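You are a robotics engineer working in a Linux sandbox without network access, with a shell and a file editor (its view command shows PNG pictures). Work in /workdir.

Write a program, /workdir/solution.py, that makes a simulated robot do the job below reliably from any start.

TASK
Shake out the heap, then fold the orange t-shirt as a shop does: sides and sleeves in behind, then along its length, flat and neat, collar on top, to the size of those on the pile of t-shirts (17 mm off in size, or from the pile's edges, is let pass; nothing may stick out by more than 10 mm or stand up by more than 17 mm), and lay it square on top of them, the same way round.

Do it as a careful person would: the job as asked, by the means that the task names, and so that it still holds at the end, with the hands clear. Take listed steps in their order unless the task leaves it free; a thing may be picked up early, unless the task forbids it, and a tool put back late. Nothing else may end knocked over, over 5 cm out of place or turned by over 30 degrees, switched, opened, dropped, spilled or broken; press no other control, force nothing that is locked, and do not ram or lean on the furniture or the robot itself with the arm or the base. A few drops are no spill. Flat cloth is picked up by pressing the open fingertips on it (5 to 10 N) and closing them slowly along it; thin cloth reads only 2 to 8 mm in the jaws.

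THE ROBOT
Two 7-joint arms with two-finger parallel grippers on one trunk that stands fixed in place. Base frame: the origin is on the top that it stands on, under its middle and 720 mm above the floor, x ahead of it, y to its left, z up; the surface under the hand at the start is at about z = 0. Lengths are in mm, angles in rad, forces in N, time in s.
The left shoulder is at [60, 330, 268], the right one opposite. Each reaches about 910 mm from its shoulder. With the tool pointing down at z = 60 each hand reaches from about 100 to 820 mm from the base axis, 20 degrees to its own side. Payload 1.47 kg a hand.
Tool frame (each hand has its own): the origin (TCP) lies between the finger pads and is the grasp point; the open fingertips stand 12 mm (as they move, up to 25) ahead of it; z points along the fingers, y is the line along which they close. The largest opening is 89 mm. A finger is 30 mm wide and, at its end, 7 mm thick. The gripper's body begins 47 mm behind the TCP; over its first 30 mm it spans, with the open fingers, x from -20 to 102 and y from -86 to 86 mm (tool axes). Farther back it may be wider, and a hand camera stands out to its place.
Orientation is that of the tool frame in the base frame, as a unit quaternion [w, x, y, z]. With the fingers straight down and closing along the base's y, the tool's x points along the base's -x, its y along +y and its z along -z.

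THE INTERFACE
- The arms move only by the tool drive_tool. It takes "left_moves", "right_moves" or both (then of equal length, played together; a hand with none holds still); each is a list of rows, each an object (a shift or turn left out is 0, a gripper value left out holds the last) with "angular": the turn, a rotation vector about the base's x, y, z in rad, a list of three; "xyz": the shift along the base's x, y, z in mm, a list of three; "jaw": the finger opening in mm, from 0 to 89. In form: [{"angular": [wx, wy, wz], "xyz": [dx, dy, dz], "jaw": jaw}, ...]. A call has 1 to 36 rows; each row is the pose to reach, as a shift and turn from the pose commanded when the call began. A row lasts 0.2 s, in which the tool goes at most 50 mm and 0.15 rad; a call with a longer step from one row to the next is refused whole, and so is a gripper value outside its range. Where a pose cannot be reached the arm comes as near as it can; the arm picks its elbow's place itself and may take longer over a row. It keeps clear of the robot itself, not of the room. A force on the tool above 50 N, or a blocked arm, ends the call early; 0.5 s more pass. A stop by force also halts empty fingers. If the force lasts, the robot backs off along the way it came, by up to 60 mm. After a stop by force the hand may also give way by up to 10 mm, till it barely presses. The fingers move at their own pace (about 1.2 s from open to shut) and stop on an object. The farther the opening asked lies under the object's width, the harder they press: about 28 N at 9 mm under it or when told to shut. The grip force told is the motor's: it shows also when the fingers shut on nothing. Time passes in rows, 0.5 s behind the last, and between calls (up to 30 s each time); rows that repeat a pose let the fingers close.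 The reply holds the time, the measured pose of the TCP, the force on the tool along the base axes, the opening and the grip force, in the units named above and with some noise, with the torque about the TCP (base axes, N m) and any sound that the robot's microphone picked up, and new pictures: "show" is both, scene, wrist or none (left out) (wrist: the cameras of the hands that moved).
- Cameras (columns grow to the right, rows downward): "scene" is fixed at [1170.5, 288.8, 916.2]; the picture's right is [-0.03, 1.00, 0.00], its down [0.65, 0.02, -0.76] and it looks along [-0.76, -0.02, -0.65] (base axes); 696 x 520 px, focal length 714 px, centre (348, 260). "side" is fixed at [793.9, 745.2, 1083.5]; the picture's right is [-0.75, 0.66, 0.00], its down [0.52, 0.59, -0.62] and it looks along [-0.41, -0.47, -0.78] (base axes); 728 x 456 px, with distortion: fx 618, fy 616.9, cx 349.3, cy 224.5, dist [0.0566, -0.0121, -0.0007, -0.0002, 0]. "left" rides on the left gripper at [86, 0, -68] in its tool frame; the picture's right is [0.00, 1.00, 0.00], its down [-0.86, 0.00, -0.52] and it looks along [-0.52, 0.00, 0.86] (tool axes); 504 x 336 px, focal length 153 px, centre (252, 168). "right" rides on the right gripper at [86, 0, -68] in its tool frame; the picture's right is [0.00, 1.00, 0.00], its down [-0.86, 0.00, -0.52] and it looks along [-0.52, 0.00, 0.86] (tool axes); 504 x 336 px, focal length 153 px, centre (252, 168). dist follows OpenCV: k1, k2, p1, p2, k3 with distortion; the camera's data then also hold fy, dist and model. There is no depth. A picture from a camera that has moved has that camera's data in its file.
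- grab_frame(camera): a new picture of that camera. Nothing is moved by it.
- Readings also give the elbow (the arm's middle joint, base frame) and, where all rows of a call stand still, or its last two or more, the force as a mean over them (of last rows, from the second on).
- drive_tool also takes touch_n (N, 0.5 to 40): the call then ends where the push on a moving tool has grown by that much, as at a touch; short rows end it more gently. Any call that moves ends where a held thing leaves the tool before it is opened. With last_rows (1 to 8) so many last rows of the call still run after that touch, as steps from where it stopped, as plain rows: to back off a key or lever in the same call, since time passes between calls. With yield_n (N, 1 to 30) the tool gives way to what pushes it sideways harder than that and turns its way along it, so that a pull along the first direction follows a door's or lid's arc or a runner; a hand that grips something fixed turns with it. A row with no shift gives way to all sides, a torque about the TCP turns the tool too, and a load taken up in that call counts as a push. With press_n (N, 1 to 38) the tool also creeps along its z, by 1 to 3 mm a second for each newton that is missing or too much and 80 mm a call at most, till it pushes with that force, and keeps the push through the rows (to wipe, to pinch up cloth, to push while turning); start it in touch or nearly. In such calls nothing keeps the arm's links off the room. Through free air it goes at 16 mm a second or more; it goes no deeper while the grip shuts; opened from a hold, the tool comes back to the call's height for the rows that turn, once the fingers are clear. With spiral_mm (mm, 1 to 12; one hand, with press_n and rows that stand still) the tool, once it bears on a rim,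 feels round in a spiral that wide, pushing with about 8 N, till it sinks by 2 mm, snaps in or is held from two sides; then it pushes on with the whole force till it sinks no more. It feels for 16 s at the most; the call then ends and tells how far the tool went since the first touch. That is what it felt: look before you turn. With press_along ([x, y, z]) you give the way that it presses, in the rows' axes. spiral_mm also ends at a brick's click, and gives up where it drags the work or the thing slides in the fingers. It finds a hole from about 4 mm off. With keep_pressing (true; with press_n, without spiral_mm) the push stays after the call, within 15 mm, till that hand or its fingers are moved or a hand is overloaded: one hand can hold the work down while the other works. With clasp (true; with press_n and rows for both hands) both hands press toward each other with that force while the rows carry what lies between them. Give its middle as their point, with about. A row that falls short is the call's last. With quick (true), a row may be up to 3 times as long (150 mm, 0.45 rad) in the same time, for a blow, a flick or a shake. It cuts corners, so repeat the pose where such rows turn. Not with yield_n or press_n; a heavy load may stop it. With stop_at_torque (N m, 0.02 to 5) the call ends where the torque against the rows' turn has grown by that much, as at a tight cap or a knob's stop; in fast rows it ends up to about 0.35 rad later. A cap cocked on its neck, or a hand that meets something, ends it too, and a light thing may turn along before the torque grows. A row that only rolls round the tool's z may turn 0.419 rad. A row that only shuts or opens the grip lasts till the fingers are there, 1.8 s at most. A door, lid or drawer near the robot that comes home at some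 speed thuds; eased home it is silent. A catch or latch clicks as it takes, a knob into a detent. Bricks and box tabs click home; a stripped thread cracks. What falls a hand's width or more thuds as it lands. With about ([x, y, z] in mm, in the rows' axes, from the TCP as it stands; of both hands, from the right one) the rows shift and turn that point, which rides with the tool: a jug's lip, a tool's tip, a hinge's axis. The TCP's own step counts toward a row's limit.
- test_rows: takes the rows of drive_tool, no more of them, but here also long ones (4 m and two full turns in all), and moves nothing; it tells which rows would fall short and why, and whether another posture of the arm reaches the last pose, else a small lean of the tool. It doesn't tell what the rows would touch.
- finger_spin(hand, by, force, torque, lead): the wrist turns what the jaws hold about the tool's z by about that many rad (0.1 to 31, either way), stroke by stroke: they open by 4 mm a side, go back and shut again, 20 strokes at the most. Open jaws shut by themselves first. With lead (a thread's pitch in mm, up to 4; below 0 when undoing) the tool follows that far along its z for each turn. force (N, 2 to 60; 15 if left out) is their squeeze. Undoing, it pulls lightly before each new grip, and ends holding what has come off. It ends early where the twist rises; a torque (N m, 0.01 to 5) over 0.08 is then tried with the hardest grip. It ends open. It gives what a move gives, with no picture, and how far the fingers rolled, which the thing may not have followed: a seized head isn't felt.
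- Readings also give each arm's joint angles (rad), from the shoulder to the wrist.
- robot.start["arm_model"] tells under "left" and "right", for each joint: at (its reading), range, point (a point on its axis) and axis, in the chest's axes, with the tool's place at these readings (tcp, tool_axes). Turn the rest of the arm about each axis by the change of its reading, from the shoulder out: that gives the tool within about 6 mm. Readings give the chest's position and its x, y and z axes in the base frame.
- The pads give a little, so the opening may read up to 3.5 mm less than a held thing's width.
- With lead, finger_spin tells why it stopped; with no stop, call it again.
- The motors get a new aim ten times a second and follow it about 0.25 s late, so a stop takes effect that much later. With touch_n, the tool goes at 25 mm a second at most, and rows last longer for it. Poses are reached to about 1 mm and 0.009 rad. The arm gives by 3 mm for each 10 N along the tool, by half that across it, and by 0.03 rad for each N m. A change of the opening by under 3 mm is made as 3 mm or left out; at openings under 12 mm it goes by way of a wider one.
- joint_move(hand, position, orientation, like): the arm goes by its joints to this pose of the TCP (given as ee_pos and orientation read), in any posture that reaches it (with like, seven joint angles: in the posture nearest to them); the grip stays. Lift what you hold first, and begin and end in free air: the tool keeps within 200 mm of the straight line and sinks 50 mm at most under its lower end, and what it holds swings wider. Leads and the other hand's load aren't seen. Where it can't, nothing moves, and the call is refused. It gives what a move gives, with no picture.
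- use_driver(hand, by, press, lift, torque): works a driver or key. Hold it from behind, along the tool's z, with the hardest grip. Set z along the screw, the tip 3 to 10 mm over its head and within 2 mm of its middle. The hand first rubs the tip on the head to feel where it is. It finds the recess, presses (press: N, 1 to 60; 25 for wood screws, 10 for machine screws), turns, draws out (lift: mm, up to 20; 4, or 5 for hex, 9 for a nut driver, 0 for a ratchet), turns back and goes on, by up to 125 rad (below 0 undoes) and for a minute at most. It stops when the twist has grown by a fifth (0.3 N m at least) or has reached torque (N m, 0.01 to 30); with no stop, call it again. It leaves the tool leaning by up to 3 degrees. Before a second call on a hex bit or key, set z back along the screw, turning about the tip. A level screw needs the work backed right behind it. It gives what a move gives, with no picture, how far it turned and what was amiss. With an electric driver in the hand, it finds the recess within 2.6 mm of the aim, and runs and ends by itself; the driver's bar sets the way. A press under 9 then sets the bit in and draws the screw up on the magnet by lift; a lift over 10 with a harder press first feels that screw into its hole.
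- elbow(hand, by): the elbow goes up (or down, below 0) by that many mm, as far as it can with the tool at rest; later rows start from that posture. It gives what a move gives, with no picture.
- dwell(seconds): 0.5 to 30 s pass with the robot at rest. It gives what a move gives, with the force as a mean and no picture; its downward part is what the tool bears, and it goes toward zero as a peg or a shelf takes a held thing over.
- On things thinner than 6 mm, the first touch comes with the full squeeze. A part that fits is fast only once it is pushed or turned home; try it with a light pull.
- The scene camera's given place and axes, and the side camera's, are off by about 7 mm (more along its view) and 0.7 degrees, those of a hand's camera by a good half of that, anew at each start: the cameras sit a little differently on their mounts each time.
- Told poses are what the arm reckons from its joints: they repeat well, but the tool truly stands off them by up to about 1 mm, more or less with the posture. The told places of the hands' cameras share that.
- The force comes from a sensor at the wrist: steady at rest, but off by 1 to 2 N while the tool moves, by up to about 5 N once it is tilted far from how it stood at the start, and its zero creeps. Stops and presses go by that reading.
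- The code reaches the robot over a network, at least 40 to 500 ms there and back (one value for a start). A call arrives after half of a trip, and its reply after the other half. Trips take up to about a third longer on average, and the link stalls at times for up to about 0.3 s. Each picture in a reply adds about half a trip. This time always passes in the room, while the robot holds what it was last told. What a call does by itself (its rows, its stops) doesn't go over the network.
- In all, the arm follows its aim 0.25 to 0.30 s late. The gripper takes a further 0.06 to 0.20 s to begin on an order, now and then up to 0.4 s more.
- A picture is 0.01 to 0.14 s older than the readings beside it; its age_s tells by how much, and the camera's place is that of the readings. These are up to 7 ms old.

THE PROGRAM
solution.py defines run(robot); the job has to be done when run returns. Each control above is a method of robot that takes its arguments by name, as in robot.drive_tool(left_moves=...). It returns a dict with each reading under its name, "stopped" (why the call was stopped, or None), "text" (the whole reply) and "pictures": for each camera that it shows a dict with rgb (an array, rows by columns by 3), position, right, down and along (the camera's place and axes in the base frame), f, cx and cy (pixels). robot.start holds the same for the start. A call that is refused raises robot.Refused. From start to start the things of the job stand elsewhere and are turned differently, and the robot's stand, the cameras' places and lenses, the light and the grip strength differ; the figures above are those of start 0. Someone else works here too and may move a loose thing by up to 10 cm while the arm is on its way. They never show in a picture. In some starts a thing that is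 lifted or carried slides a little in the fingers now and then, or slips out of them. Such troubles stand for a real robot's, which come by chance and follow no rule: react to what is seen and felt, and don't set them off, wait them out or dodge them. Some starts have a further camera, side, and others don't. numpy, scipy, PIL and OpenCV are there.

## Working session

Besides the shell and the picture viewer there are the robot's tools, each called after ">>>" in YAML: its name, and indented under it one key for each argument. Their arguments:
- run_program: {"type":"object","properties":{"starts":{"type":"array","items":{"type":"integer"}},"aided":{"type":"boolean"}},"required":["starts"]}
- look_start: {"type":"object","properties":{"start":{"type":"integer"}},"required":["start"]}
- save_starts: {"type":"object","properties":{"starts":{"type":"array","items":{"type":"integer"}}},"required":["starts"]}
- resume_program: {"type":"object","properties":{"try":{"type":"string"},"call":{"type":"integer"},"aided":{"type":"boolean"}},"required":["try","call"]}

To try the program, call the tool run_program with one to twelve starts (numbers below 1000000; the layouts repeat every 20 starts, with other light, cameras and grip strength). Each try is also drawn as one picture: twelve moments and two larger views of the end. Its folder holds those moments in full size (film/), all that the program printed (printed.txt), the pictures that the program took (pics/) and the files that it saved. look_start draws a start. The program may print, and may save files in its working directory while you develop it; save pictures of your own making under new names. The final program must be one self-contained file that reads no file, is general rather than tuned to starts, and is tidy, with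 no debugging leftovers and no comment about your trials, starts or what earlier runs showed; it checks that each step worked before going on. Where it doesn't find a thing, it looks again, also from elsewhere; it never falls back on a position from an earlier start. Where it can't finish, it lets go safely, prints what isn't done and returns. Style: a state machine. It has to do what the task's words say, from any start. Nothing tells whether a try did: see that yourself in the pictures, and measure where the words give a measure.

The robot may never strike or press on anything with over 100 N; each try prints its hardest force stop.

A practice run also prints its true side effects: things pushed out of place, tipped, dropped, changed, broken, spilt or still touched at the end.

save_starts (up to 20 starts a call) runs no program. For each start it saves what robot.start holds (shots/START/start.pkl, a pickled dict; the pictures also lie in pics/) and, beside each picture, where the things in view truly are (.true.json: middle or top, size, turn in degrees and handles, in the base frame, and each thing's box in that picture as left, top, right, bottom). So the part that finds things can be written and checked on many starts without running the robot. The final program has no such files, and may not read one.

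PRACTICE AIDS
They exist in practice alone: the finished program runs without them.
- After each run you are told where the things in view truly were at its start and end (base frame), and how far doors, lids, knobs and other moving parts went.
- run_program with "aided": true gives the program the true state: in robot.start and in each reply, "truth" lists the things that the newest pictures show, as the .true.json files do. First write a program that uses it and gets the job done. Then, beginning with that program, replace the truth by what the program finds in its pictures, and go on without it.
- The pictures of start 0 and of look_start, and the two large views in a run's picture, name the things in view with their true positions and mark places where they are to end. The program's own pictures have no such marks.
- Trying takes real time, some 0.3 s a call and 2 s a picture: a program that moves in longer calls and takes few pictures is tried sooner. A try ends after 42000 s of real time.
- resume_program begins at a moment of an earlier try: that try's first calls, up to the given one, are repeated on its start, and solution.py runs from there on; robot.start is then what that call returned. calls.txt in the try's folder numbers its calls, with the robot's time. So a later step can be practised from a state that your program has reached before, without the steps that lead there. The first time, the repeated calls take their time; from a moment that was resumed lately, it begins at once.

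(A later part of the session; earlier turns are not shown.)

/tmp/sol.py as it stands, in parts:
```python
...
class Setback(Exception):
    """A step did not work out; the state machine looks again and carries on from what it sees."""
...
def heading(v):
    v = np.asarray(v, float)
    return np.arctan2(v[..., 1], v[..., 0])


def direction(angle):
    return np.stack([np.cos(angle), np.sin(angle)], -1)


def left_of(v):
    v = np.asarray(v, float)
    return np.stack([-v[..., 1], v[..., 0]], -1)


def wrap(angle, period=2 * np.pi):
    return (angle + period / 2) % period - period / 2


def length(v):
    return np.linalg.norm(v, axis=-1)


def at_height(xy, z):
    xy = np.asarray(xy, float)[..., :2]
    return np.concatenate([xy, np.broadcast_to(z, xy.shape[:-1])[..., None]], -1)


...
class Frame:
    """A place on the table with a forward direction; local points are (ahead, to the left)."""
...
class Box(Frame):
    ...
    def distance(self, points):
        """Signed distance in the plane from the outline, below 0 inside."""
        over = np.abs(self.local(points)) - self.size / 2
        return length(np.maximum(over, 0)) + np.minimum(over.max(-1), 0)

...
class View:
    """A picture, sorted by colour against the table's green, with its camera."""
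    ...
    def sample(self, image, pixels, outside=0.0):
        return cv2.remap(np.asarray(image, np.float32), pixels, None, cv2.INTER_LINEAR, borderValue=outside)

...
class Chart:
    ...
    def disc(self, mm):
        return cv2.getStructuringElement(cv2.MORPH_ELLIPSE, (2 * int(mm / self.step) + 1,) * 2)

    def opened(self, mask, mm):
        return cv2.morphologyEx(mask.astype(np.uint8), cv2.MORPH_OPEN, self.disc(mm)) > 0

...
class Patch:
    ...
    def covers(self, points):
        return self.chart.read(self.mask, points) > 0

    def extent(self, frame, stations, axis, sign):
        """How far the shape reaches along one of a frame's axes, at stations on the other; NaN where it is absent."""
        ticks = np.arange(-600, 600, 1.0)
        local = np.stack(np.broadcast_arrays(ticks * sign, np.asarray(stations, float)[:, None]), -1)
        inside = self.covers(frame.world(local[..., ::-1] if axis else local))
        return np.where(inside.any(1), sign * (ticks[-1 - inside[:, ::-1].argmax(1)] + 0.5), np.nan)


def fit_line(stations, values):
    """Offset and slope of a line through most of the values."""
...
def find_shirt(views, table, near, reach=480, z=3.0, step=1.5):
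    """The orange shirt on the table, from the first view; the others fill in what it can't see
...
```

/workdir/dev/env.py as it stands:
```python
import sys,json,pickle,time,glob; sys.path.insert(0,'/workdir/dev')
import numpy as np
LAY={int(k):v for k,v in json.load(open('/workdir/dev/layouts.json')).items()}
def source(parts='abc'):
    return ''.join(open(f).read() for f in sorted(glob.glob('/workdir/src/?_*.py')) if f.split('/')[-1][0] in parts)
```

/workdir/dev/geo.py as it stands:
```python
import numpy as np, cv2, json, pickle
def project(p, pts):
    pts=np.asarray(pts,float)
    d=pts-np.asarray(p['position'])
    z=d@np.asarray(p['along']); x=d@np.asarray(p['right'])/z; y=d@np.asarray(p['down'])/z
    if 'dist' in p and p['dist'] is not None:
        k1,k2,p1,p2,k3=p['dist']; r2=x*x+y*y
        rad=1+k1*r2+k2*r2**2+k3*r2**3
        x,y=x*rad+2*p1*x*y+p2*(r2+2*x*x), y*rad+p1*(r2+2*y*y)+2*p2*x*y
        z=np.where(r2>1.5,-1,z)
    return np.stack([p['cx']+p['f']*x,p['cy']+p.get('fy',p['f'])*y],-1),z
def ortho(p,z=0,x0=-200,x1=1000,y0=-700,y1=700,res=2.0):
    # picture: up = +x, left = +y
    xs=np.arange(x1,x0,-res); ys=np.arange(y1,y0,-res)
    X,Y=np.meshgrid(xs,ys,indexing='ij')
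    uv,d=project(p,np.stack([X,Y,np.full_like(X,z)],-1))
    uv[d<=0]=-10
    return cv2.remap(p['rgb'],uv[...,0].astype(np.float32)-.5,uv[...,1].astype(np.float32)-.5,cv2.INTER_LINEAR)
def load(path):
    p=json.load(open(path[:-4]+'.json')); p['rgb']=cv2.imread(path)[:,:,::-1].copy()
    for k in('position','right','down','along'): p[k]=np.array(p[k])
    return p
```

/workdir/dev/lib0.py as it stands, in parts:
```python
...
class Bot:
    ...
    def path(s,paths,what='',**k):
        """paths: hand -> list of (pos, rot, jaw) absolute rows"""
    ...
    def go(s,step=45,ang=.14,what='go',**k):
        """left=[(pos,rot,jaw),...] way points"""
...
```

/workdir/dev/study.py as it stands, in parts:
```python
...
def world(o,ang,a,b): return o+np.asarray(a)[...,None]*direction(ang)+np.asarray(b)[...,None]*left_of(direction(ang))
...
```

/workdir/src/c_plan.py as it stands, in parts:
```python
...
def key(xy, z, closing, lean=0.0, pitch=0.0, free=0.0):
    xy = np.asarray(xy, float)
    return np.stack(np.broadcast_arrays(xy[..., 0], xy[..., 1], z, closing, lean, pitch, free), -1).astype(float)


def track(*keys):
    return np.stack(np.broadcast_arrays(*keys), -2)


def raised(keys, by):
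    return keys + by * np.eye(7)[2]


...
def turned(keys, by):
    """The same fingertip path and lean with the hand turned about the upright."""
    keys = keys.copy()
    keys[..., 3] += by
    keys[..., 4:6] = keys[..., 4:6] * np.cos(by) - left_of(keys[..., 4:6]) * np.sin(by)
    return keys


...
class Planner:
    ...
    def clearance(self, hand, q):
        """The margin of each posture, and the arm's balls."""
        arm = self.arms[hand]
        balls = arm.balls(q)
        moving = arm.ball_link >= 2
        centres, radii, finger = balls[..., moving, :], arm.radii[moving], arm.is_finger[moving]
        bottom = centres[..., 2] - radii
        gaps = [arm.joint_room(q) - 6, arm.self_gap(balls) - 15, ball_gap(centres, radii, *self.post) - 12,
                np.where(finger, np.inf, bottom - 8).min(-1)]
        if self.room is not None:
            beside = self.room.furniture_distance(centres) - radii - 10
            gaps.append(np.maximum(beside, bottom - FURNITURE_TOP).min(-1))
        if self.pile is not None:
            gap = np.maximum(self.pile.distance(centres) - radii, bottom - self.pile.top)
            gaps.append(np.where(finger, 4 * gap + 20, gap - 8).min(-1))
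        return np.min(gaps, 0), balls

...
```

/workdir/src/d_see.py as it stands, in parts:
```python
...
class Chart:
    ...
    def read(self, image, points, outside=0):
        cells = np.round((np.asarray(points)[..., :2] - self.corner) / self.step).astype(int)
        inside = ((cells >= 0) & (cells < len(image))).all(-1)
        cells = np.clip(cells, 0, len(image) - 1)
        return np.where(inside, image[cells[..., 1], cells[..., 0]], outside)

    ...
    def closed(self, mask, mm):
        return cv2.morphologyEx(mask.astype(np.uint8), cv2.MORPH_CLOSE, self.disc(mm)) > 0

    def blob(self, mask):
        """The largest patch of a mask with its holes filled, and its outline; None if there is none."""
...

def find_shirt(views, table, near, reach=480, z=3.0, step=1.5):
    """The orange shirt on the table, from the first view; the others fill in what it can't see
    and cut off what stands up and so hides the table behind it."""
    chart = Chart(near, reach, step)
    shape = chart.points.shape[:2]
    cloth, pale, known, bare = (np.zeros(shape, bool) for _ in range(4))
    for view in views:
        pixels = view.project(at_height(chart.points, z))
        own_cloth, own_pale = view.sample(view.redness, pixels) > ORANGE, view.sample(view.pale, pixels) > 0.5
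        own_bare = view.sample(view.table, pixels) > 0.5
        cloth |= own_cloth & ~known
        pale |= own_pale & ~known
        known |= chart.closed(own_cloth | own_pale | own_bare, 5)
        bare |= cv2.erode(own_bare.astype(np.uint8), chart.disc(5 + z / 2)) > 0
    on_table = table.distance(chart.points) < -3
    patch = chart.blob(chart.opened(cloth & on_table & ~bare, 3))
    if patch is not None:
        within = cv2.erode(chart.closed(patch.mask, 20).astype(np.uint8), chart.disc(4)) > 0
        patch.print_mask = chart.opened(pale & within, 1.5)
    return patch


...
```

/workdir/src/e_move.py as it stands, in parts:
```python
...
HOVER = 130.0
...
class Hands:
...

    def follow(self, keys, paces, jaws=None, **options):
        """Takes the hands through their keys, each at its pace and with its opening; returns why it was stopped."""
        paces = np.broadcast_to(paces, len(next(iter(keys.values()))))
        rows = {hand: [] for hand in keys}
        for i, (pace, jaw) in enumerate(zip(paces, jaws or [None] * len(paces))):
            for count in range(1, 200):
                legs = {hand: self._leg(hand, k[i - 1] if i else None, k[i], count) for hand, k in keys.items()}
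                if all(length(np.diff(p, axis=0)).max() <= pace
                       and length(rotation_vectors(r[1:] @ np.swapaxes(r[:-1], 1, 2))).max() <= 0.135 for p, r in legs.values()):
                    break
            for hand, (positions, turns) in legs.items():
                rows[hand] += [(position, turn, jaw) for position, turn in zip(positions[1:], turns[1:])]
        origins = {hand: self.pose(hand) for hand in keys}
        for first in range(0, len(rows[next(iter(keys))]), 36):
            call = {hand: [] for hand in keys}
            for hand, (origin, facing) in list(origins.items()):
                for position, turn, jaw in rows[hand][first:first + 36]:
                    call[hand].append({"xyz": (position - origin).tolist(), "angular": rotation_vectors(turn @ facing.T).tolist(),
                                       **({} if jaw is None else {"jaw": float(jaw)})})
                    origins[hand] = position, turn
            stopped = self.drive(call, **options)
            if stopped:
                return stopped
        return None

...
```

```bash
cd /workdir; cat > src/f_shape.py <<'E'

# ---------------------------------------------------------------- the shirt's shape

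BODY_WIDTH, BODY_LENGTH = 318.0, 440.0
SIDES = (1, -1)          # to the left and to the right of a frame


def sharp_corners(patch, arm=30.0, step=3.0):
    """The points at which the outline turns outward sharply."""
    ring = ndimage.gaussian_filter1d(patch.outline.astype(float), 1.5, axis=0, mode="wrap")
    along = np.concatenate([[0], np.cumsum(length(np.diff(ring, axis=0)))])
    ring = np.stack([np.interp(np.arange(0, along[-1], step), along, part) for part in ring.T], 1)
    count = int(arm / step)
    turn = wrap(heading(np.roll(ring, -count, 0) - ring) - heading(ring - np.roll(ring, count, 0)))
    turn *= np.sign(turn.sum())
    return ring[(turn == ndimage.maximum_filter1d(turn, 2 * count + 1, mode="wrap")) & (turn > 0.6)]


def way_in(patch, tip):
    """The heading from a tip into the cloth."""
    near = patch.chart.points[patch.mask]
    return heading(near[length(near - tip) < 45].mean(0) - tip)


def tip_pairs(patch):
    """Pairs of tips that lie far apart, the farthest first."""
    hull = cv2.convexHull(patch.outline.astype(np.float32))[:, 0].astype(float)
    pairs = []
    for a, b in sorted(itertools.combinations(hull, 2), key=lambda pair: -length(pair[0] - pair[1])):
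        if all(min(length(a - c) + length(b - d), length(a - d) + length(b - c)) > 90 for c, d in pairs):
            pairs.append((a, b))
    return np.array(pairs[:4])


def grid(aheads, lefts):
    return np.stack(np.meshgrid(aheads, lefts), -1).reshape(-1, 2)


def find_hems(patch):
    """Straight edges as long as the hem with square corners: (likeness, frame that points into the cloth)."""
    found = []
    for a, b in itertools.permutations(sharp_corners(patch), 2):
        half = length(b - a) / 2
        if not 0.8 < 2 * half / BODY_WIDTH < 1.1:
            continue
        frame = Frame((a + b) / 2, heading(left_of(b - a)))
        across, along = np.linspace(12 - half, half - 12, 24), np.arange(10, 150, 10.0)
        filled, before = (patch.covers(frame.world(grid(ahead, across))).mean() for ahead in (along + 4, [-16.0]))
        beside = [patch.covers(frame.world(grid(along, [side * (half + 18)]))).mean() for side in SIDES]
        likeness = filled - before - 0.3 * min(beside) - 0.15 * max(beside) - abs(2 * half / BODY_WIDTH - 0.98)
        if likeness > 0.6:
            found.append((likeness, frame))
    return sorted(found, key=lambda hem: -hem[0])


def hem_grips(patch, frame, inset=20.0):
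    """Points on the hem, a finger's width from its left and right ends."""
    ends = [np.nanmedian(patch.extent(frame, [14, 22, 30], 1, side)) - side * inset for side in SIDES]
    grips = np.array([[np.nanmedian(patch.extent(frame, end + np.array([-8, 0, 8]), 0, -1)), end] for end in ends])
    if not np.isfinite(grips).all():
        raise Setback("the hem's corners are not to be seen")
    return frame.world(grips)


@dataclass
class Body(Frame):
    """The shirt lying lengthwise; the origin is the middle of the hem and ahead is toward the collar."""
    width: float = BODY_WIDTH
    reach: float = BODY_LENGTH
    waviness: float = 0.0


def fit_body(patch, frame, sides=SIDES, width=None):
    """Sets the frame by the body's side edges, or by one of them and the body's width, and by the hem."""
    stations = np.linspace(40, 240, 21)
    for _ in range(2):
        edges = [patch.extent(frame, stations, 1, side) for side in sides]
        offsets, slopes = np.transpose([fit_line(stations, edge) for edge in edges])
        waviness = np.nanpercentile(np.abs(edges - offsets[:, None] - slopes[:, None] * stations), 90)
        if len(sides) == 2:
            width = offsets[0] - offsets[1] + (slopes[0] - slopes[1]) * stations.mean()
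        frame = Frame(frame.world([0, np.mean(offsets - np.array(sides) * width / 2)]), frame.angle + np.arctan(slopes.mean()))
        frame = Frame(frame.world([np.nanmedian(patch.extent(frame, np.linspace(-75, 75, 15), 0, -1)), 0]), frame.angle)
    reach = np.nanpercentile(patch.extent(frame, np.linspace(-65, 65, 27), 0, 1), 90)
    return Body(frame.origin, frame.angle, width, reach, waviness)


def sleeve_end(patch, body, side):
    """The outermost stretch of the sleeve that is as wide as a finger, in the body's frame."""
    stations = np.arange(0.55 * body.reach, body.reach + 40, 3.0)
    out = ndimage.median_filter(np.nan_to_num(side * patch.extent(body, stations, 1, side)), 9, mode="nearest")
    station = stations[out > out.max() - 5].mean()
    return np.array([station, side * np.interp(station, stations, out)])


def lies_open(patch, body):
    return (abs(body.width / BODY_WIDTH - 1) < 0.06 and abs(body.reach / BODY_LENGTH - 1) < 0.06 and body.waviness < 7
            and all(side * sleeve_end(patch, body, side)[1] > body.width / 2 + 15 for side in SIDES))


def has_moved(patch, view):
    """Whether the view shows bare table where the shirt was seen to lie."""
    inner = cv2.erode(patch.mask.astype(np.uint8), patch.chart.disc(9)) > 0
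    bare = view.sample(view.table, view.project(at_height(patch.chart.points, 3.0))) > 0.5
    return (patch.chart.opened(bare & inner, 2).sum() * patch.chart.step ** 2) > 1200
E
cat > /tmp/t.py <<'E'
import sys; sys.path.insert(0,'dev')
from env import *; exec(source('abcdf'))
from geo import load
def table(s):
    l=LAY[s%20]; F=Frame(np.array(l['corner']),l['ang']); return Box(F.world([-600,-400]),l['ang'],np.array([1200,800.]))
def draw(view,patch):
    im=cv2.remap(view.rgb,view.project(at_height(patch.chart.points,3)),None,cv2.INTER_LINEAR)[:,:,::-1].copy()
    px=lambda p:tuple(np.round((np.array(p)[:2]-patch.chart.corner)/patch.chart.step).astype(int).tolist())
    for p in patch.outline[::2]: cv2.circle(im,px(p),0,(255,255,255))
    return im,px
def V(f):
    p=load(f); v=View(p); v.rgb=p['rgb']; return v
ims=[]
for s in (1,2,10,12,22,27,8,11):
    fs=sorted(glob.glob(f'runs/005_start{s}/pics/*_left.png'))[-1:]+sorted(glob.glob(f'runs/005_start{s}/pics/*_right.png'))[-1:]
    vs=[V(f) for f in fs]; P=find_shirt(vs,table(s),[350,50],350)
    if P is None: continue
    im,px=draw(vs[0],P)
    for c in sharp_corners(P): cv2.circle(im,px(c),4,(255,0,0),1)
    H=find_hems(P); print(s,[(round(h[0],2),np.round(h[1].origin),round(np.degrees(h[1].angle))) for h in H],round(P.area),P.print_area)
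    for h in H[:1]:
        for g in hem_grips(P,h[1]): cv2.circle(im,px(g),3,(0,255,0),-1)
        print('   ',fit_body(P,h[1]))
    ims.append(im)
for s in (0,1,2,3,4,7,13,14):
    fs=[f'runs/006_start{s}/pics/004_left.png',f'runs/006_start{s}/pics/005_right.png']; fs=[f for f in fs if glob.glob(f)]
    vs=[V(f) for f in fs]; P=find_shirt(vs,table(s),LAY[s]['heap'],233,step=1.)
    im,px=draw(vs[0],P); T=tip_pairs(P)
    for t in T[0]: cv2.arrowedLine(im,px(t),px(t+30*direction(way_in(P,t))),(0,255,0),1)
    for t in LAY[s]['own'][2:]: cv2.circle(im,px(t),3,(255,0,0),-1)
    print(s,np.round(length(T[:,0]-T[:,1])),len(find_hems(P))); ims.append(im)
ims=[cv2.resize(i,(466,466)) for i in ims]; ims+=[ims[0]*0]*(-len(ims)%4)
cv2.imwrite('view/a.jpg',np.vstack([np.hstack(ims[i:i+4]) for i in range(0,len(ims),4)]))
E
python3 /tmp/t.py
```

```text
1 [(np.float64(0.77), array([173.,  82.]), -1), (np.float64(0.71), array([322., 240.]), -88)] 99101 0.0
    Body(origin=array([156.11060013,  87.52226966]), angle=np.float64(-0.08929738077105172), width=np.float64(329.35839160839157), reach=np.float64(299.5), waviness=np.float64(11.738461538461543))
2 [(np.float64(1.0), array([499., -71.]), 173), (np.float64(0.92), array([ 326., -217.]), 87), (np.float64(0.64), array([356., 134.]), -107), (np.float64(0.62), array([ 346., -222.]), 89)] 98710 0.0
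    Body(origin=array([508.9877898 , -72.54281037]), angle=np.float64(3.0293774597531695), width=np.float64(320.22556390977445), reach=np.float64(302.9), waviness=np.float64(1.197368421052631))
10 [(np.float64(0.88), array([ 392., -113.]), 95), (np.float64(0.71), array([551.,  33.]), 176)] 107129 1797.75
    Body(origin=array([ 386.29250386, -102.19778848]), angle=np.float64(1.5275294650417717), width=np.float64(323.42857142857144), reach=np.float64(323.9), waviness=np.float64(1.8428571428571303))
12 [] 72344 69.75
22 [(np.float64(0.98), array([142., -31.]), -2), (np.float64(0.63), array([274., 149.]), -78)] 93886 31.5
    Body(origin=array([133.54360065, -32.13061046]), angle=np.float64(-0.030827253090270443), width=np.float64(316.0), reach=np.float64(292.9), waviness=np.float64(19.799999999999997))
27 [] 40414 0.0
8 [] 5004 0.0
11 [] 43697 0.0
0 [245. 236. 208. 204.] 0
1 [252. 234. 220. 214.] 0
2 [219. 155. 154. 117.] 0
3 [245. 232. 206. 203.] 0
4 [246. 228. 218. 205.] 0
7 [208. 156. 153. 116.] 0
13 [258. 240. 221. 216.] 0
14 [248. 229. 210. 207.] 0
```

View /workdir/view/a.jpg

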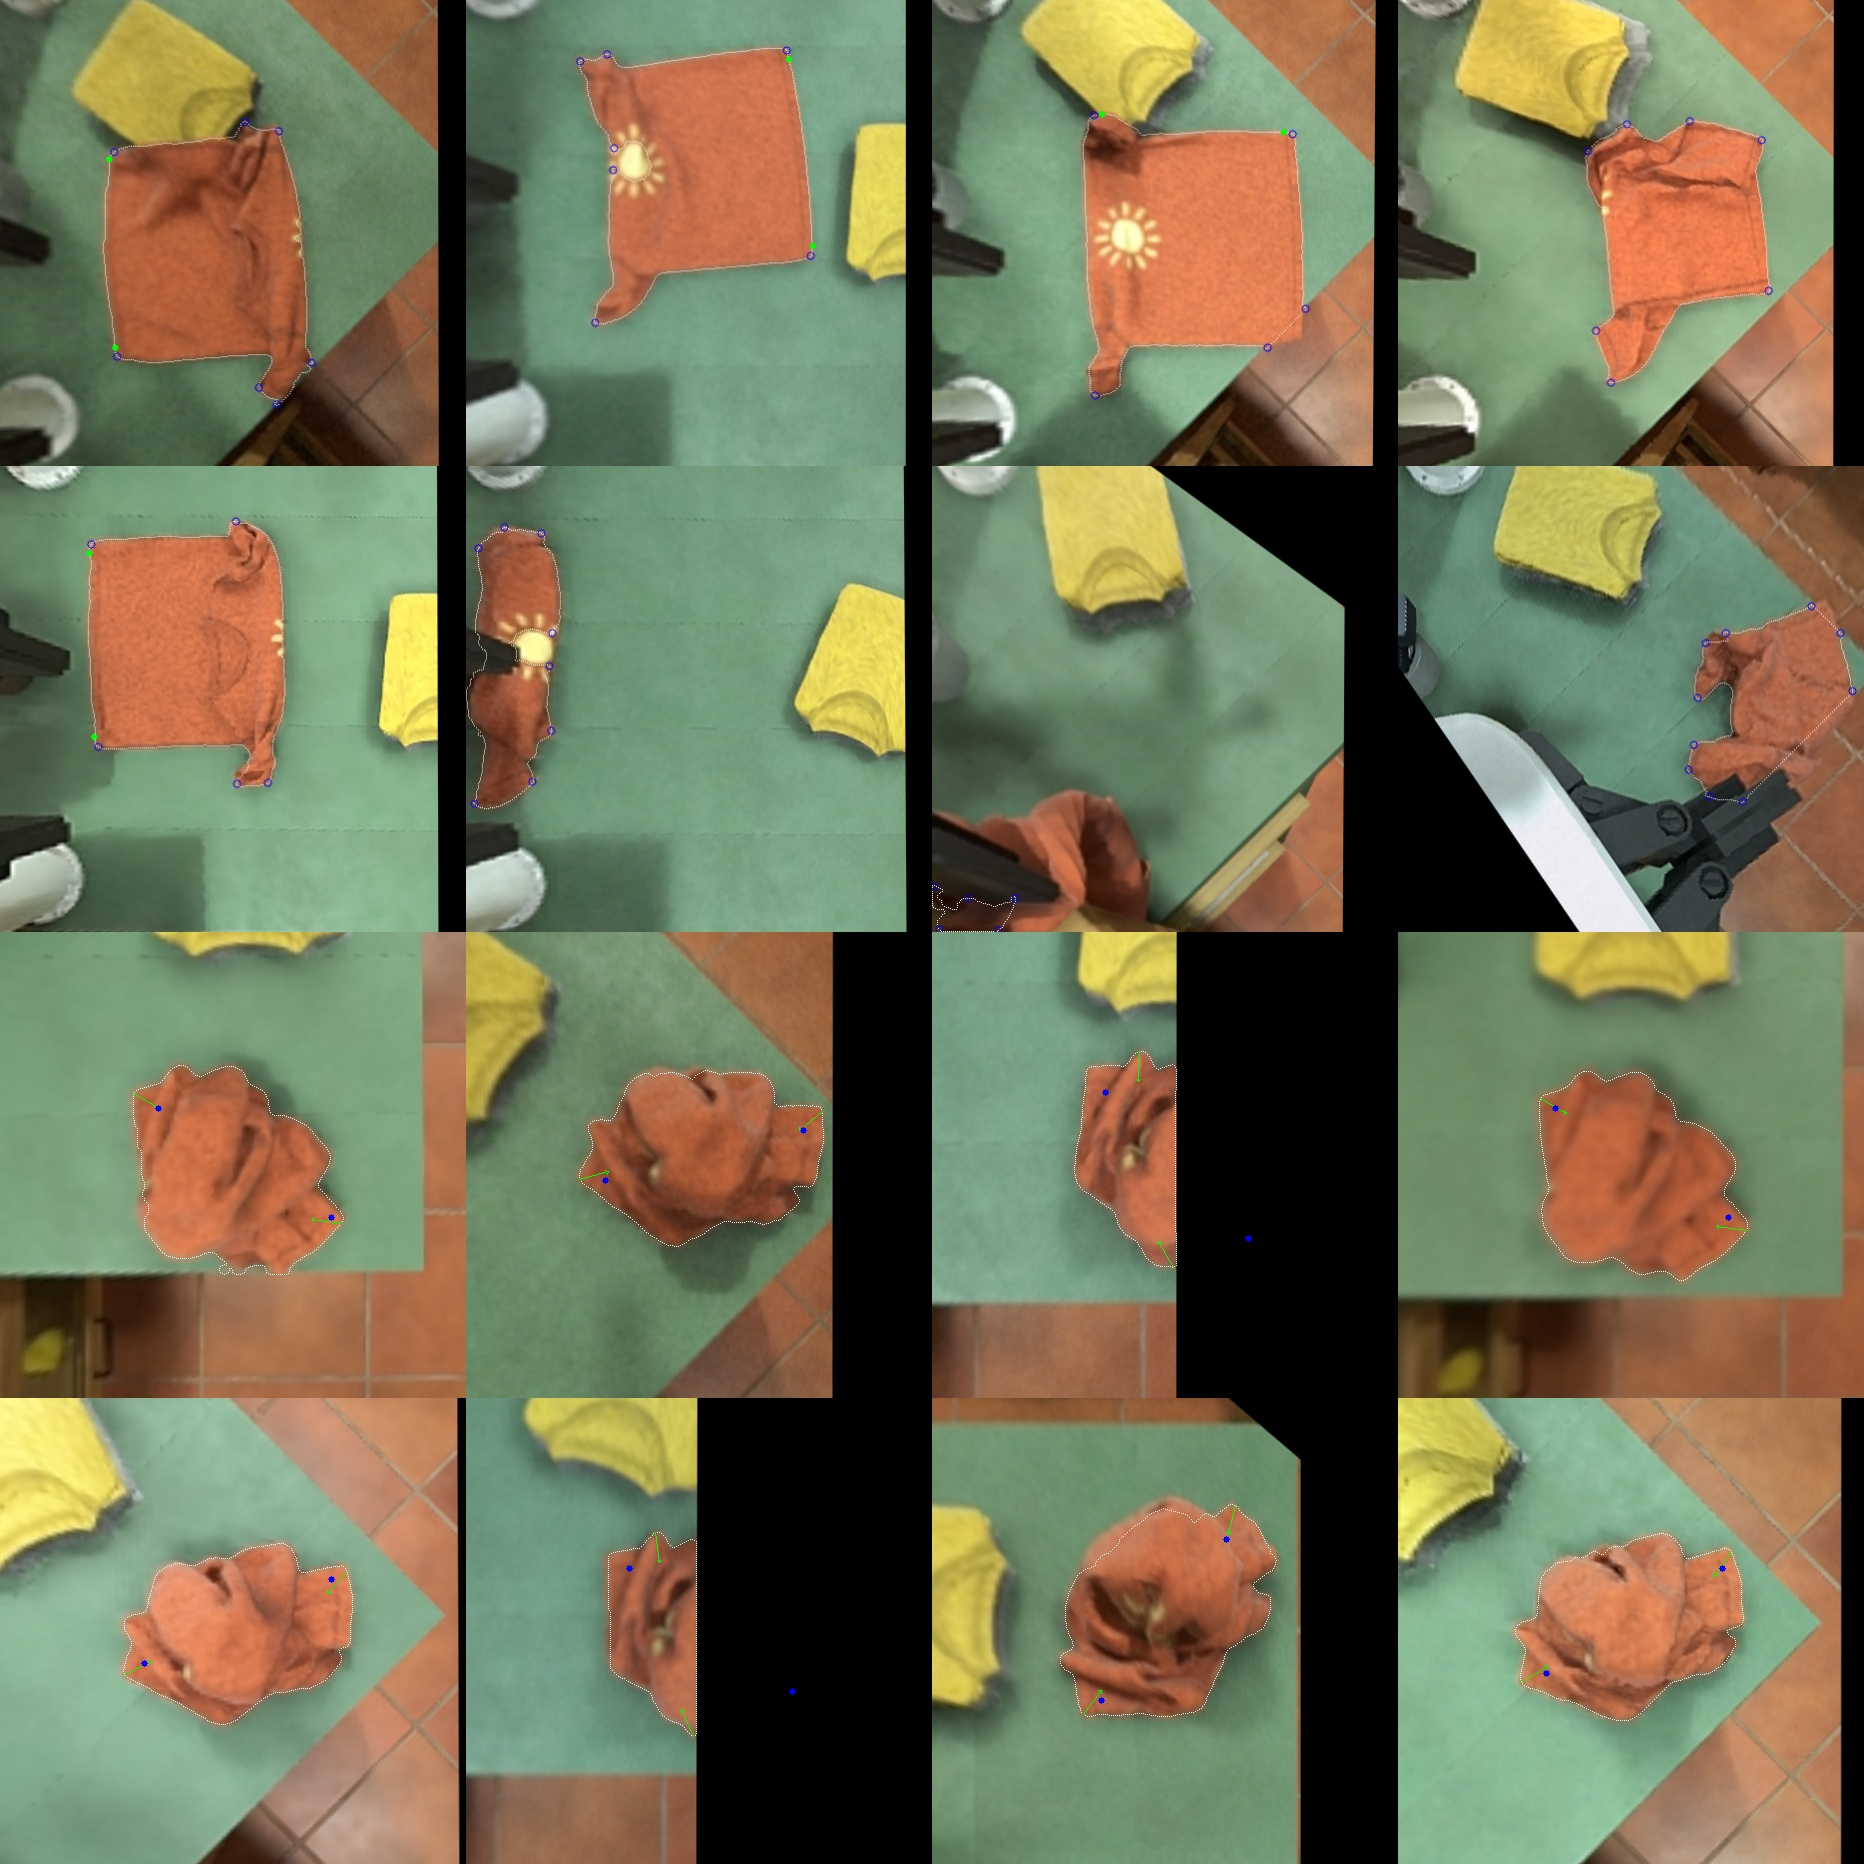

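```bash
cd /workdir; python3 - <<'E'
import re
def sub(f,a,b):
    s=open(f).read(); assert a in s,(f,a); open(f,'w').write(s.replace(a,b))
sub('src/f_shape.py','''        likeness = filled - before - 0.3 * min(beside) - 0.15 * max(beside) - abs(2 * half / BODY_WIDTH - 0.98)
''','''        crooked = np.percentile(np.abs(np.nan_to_num(patch.extent(frame, across, 0, -1), nan=50)), 85) / 80
        likeness = filled - before - crooked - 0.3 * min(beside) - 0.15 * max(beside) - abs(2 * half / BODY_WIDTH - 0.98)
''')
sub('src/f_shape.py','likeness > 0.6','likeness > 0.55')
sub('src/d_see.py','def find_shirt(views, table, near, reach=480, z=3.0, step=1.5):','def find_shirt(views, table, pile, near, reach=480, z=3.0, step=1.5):')
sub('src/d_see.py','''    on_table = table.distance(chart.points) < -3
    patch = chart.blob(chart.opened(cloth & on_table & ~bare, 3))
    if patch is not None:
        within = cv2.erode(chart.closed(patch.mask, 20).astype(np.uint8), chart.disc(4)) > 0
        patch.print_mask = chart.opened(pale & within, 1.5)
    return patch
''','''    cloth &= (table.distance(chart.points) < -3) & ~bare
    pale = chart.opened(pale & chart.closed(cloth, 30) & (pile.distance(chart.points) > 25), 3)
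    patch = chart.blob(chart.opened(cloth | chart.closed(cloth | pale, 3) & (cv2.dilate(pale.astype(np.uint8), chart.disc(6)) > 0), 3))
    if patch is not None:
        patch.print_mask = pale & patch.mask
    return patch
''')
sub('src/c_plan.py','''            gaps.append(np.where(finger, 4 * gap + 20, gap - 8).min(-1))''','''            gaps.append(np.where(finger, 4 * gap + 40, 2 * gap - 4).min(-1))''')
sub('src/e_move.py','''    def follow(self, keys, paces, jaws=None, **options):
        """Takes the hands through their keys, each at its pace and with its opening; returns why it was stopped."""
        paces = np.broadcast_to(paces, len(next(iter(keys.values()))))
        rows = {hand: [] for hand in keys}
        for i, (pace, jaw) in enumerate(zip(paces, jaws or [None] * len(paces))):
''','''    def follow(self, keys, paces, jaws=None, **options):
        """Takes the hands through their keys, each at its pace and with its opening; returns why it was stopped."""
        paces = np.broadcast_to(paces, len(next(iter(keys.values()))))
        rows = {hand: [] for hand in keys}
        for i, (pace, jaw) in enumerate(zip(paces, np.broadcast_to(np.array(jaws, object), len(paces)))):
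''')
E
cat > src/g_paths.py <<'E'

# ---------------------------------------------------------------- paths for handling cloth
# Every track begins with the four keys that take an edge and ends with the four that let it go.

GIVE = 3.2               # how far below a surface the hand aims so as to press on it
FOLDED_WIDTH = 183.0
HEM_SHORT = 16.0         # the hem is laid this far short of the neck's points, level with the shoulders


@dataclass(frozen=True)
class Pinch:
    """How an edge is taken or let go. The jaws meet at depth inside it; the open hand comes down with its
    middle at start and first slides on by tuck. With a lean, the outer finger is the lower one."""
    opening: float
    start: float
    depth: float
    thickness: float
    lean: float = 0.0
    tuck: float = 0.0

    def keys(self, edge, inward, base=0.0):
        half, rise = self.opening / 2, np.sin(self.lean)
        z_open = base + max(self.thickness - half * rise, (half + 7) * rise) - GIVE
        z_shut = base + max(self.thickness * np.cos(self.lean), (7 + self.thickness / 2) * rise) - GIVE
        down, slid, shut = (key(edge + inside * direction(inward), z, inward, self.lean) for inside, z in (
            (self.start, z_open), (self.start + self.tuck, z_open), (self.depth, z_shut)))
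        return [raised(down, HOVER), down, slid, shut]

    def release_keys(self, edge, inward, closing, base):
        """The keys in reverse, with the hand facing the way that is nearest to closing."""
        half_turns = np.pi * np.round((closing - inward) / np.pi)
        return [turned(keys, half_turns) for keys in self.keys(edge, inward, base + GIVE)[::-1]]


TAKE_TIP = Pinch(44, 28, 28, 4)
TAKE_EDGE = Pinch(36, 8, 24, 2.5)
TAKE_STRIP = Pinch(42, 10, 28, 5, 0.1)
TAKE_PACKET = Pinch(46, 9, 22, 12, 0.75, 26)
DROP_TIP = Pinch(36, 16, 28, 14)
DROP_EDGE = Pinch(28, 6, 24, 4, 0.45, 6)
DROP_STRIP = Pinch(30, 8, 28, 6, 0.45, 6)
DROP_PACKET = Pinch(36, -8, 22, 12, 0.75, 40)


def fold_track(take, drop, edge, goal, base, drag=0.0):
    """An edge is drawn back by drag and then carried over to the goal, which is drawn back with it."""
    inward = heading(goal - edge)
    back = -drag * direction(inward)
    height = 0.85 * (length(goal - edge) / 2 - take.depth) + 8
    return track(*take.keys(edge, inward), key(edge + back + take.depth * direction(inward), 12, inward, take.lean),
                 key((edge + goal) / 2 + back, height, inward, free=np.clip(height / 150, 0, 1)),
                 *drop.release_keys(goal + back, inward + np.pi, inward, base))


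def hang_tracks(take, drop, edges, inwards, toward, goals, trailing, hang, lead, base=0.0, clear=40.0, way=0.0):
    """Lifts cloth by one grip, or by two (the left hand's first), till it hangs, and lays it down again so that
    it trails from the goals. One hand turns by whole turns (way) more than the shortest way."""
    if len(edges) == 2:
        before, after = (wrap(heading(pair[0] - pair[1]) - np.pi / 2) for pair in (edges, goals))
        turn = after - before
    else:
        turn = wrap(trailing + np.pi - inwards[0]) + 2 * np.pi * way
    lifted = np.mean(edges, 0) + 0.5 * hang * direction(toward)
    run_up = np.mean(goals, 0) + (hang + drop.depth + lead) * direction(trailing)
    middle = (lifted + run_up + np.mean(goals, 0)) / 3
    tracks = []
    for edge, inward, goal in zip(edges, inwards, goals):
        taken = take.keys(edge, inward)
        first, last = taken[-1][..., :2] - np.mean(edges, 0) * len(edges[1:]) - taken[-1][..., :2] * (len(edges) == 1), goal - np.mean(goals, 0)
        midway = (length(first) + length(last))[..., None] / 2 * direction(heading(first) + turn / 2)
        tracks.append(track(*taken, key(taken[-1][..., :2] + 0.5 * hang * direction(toward), 0.75 * hang, inward, free=1),
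                            key(middle + midway, base + hang + clear, inward + turn / 2, free=1),
                            key(run_up + last, base + hang + 5, inward + turn, free=1),
                            *drop.release_keys(goal, trailing, inward + turn, base)))
    return tracks
E
```

```text
(no output)
```

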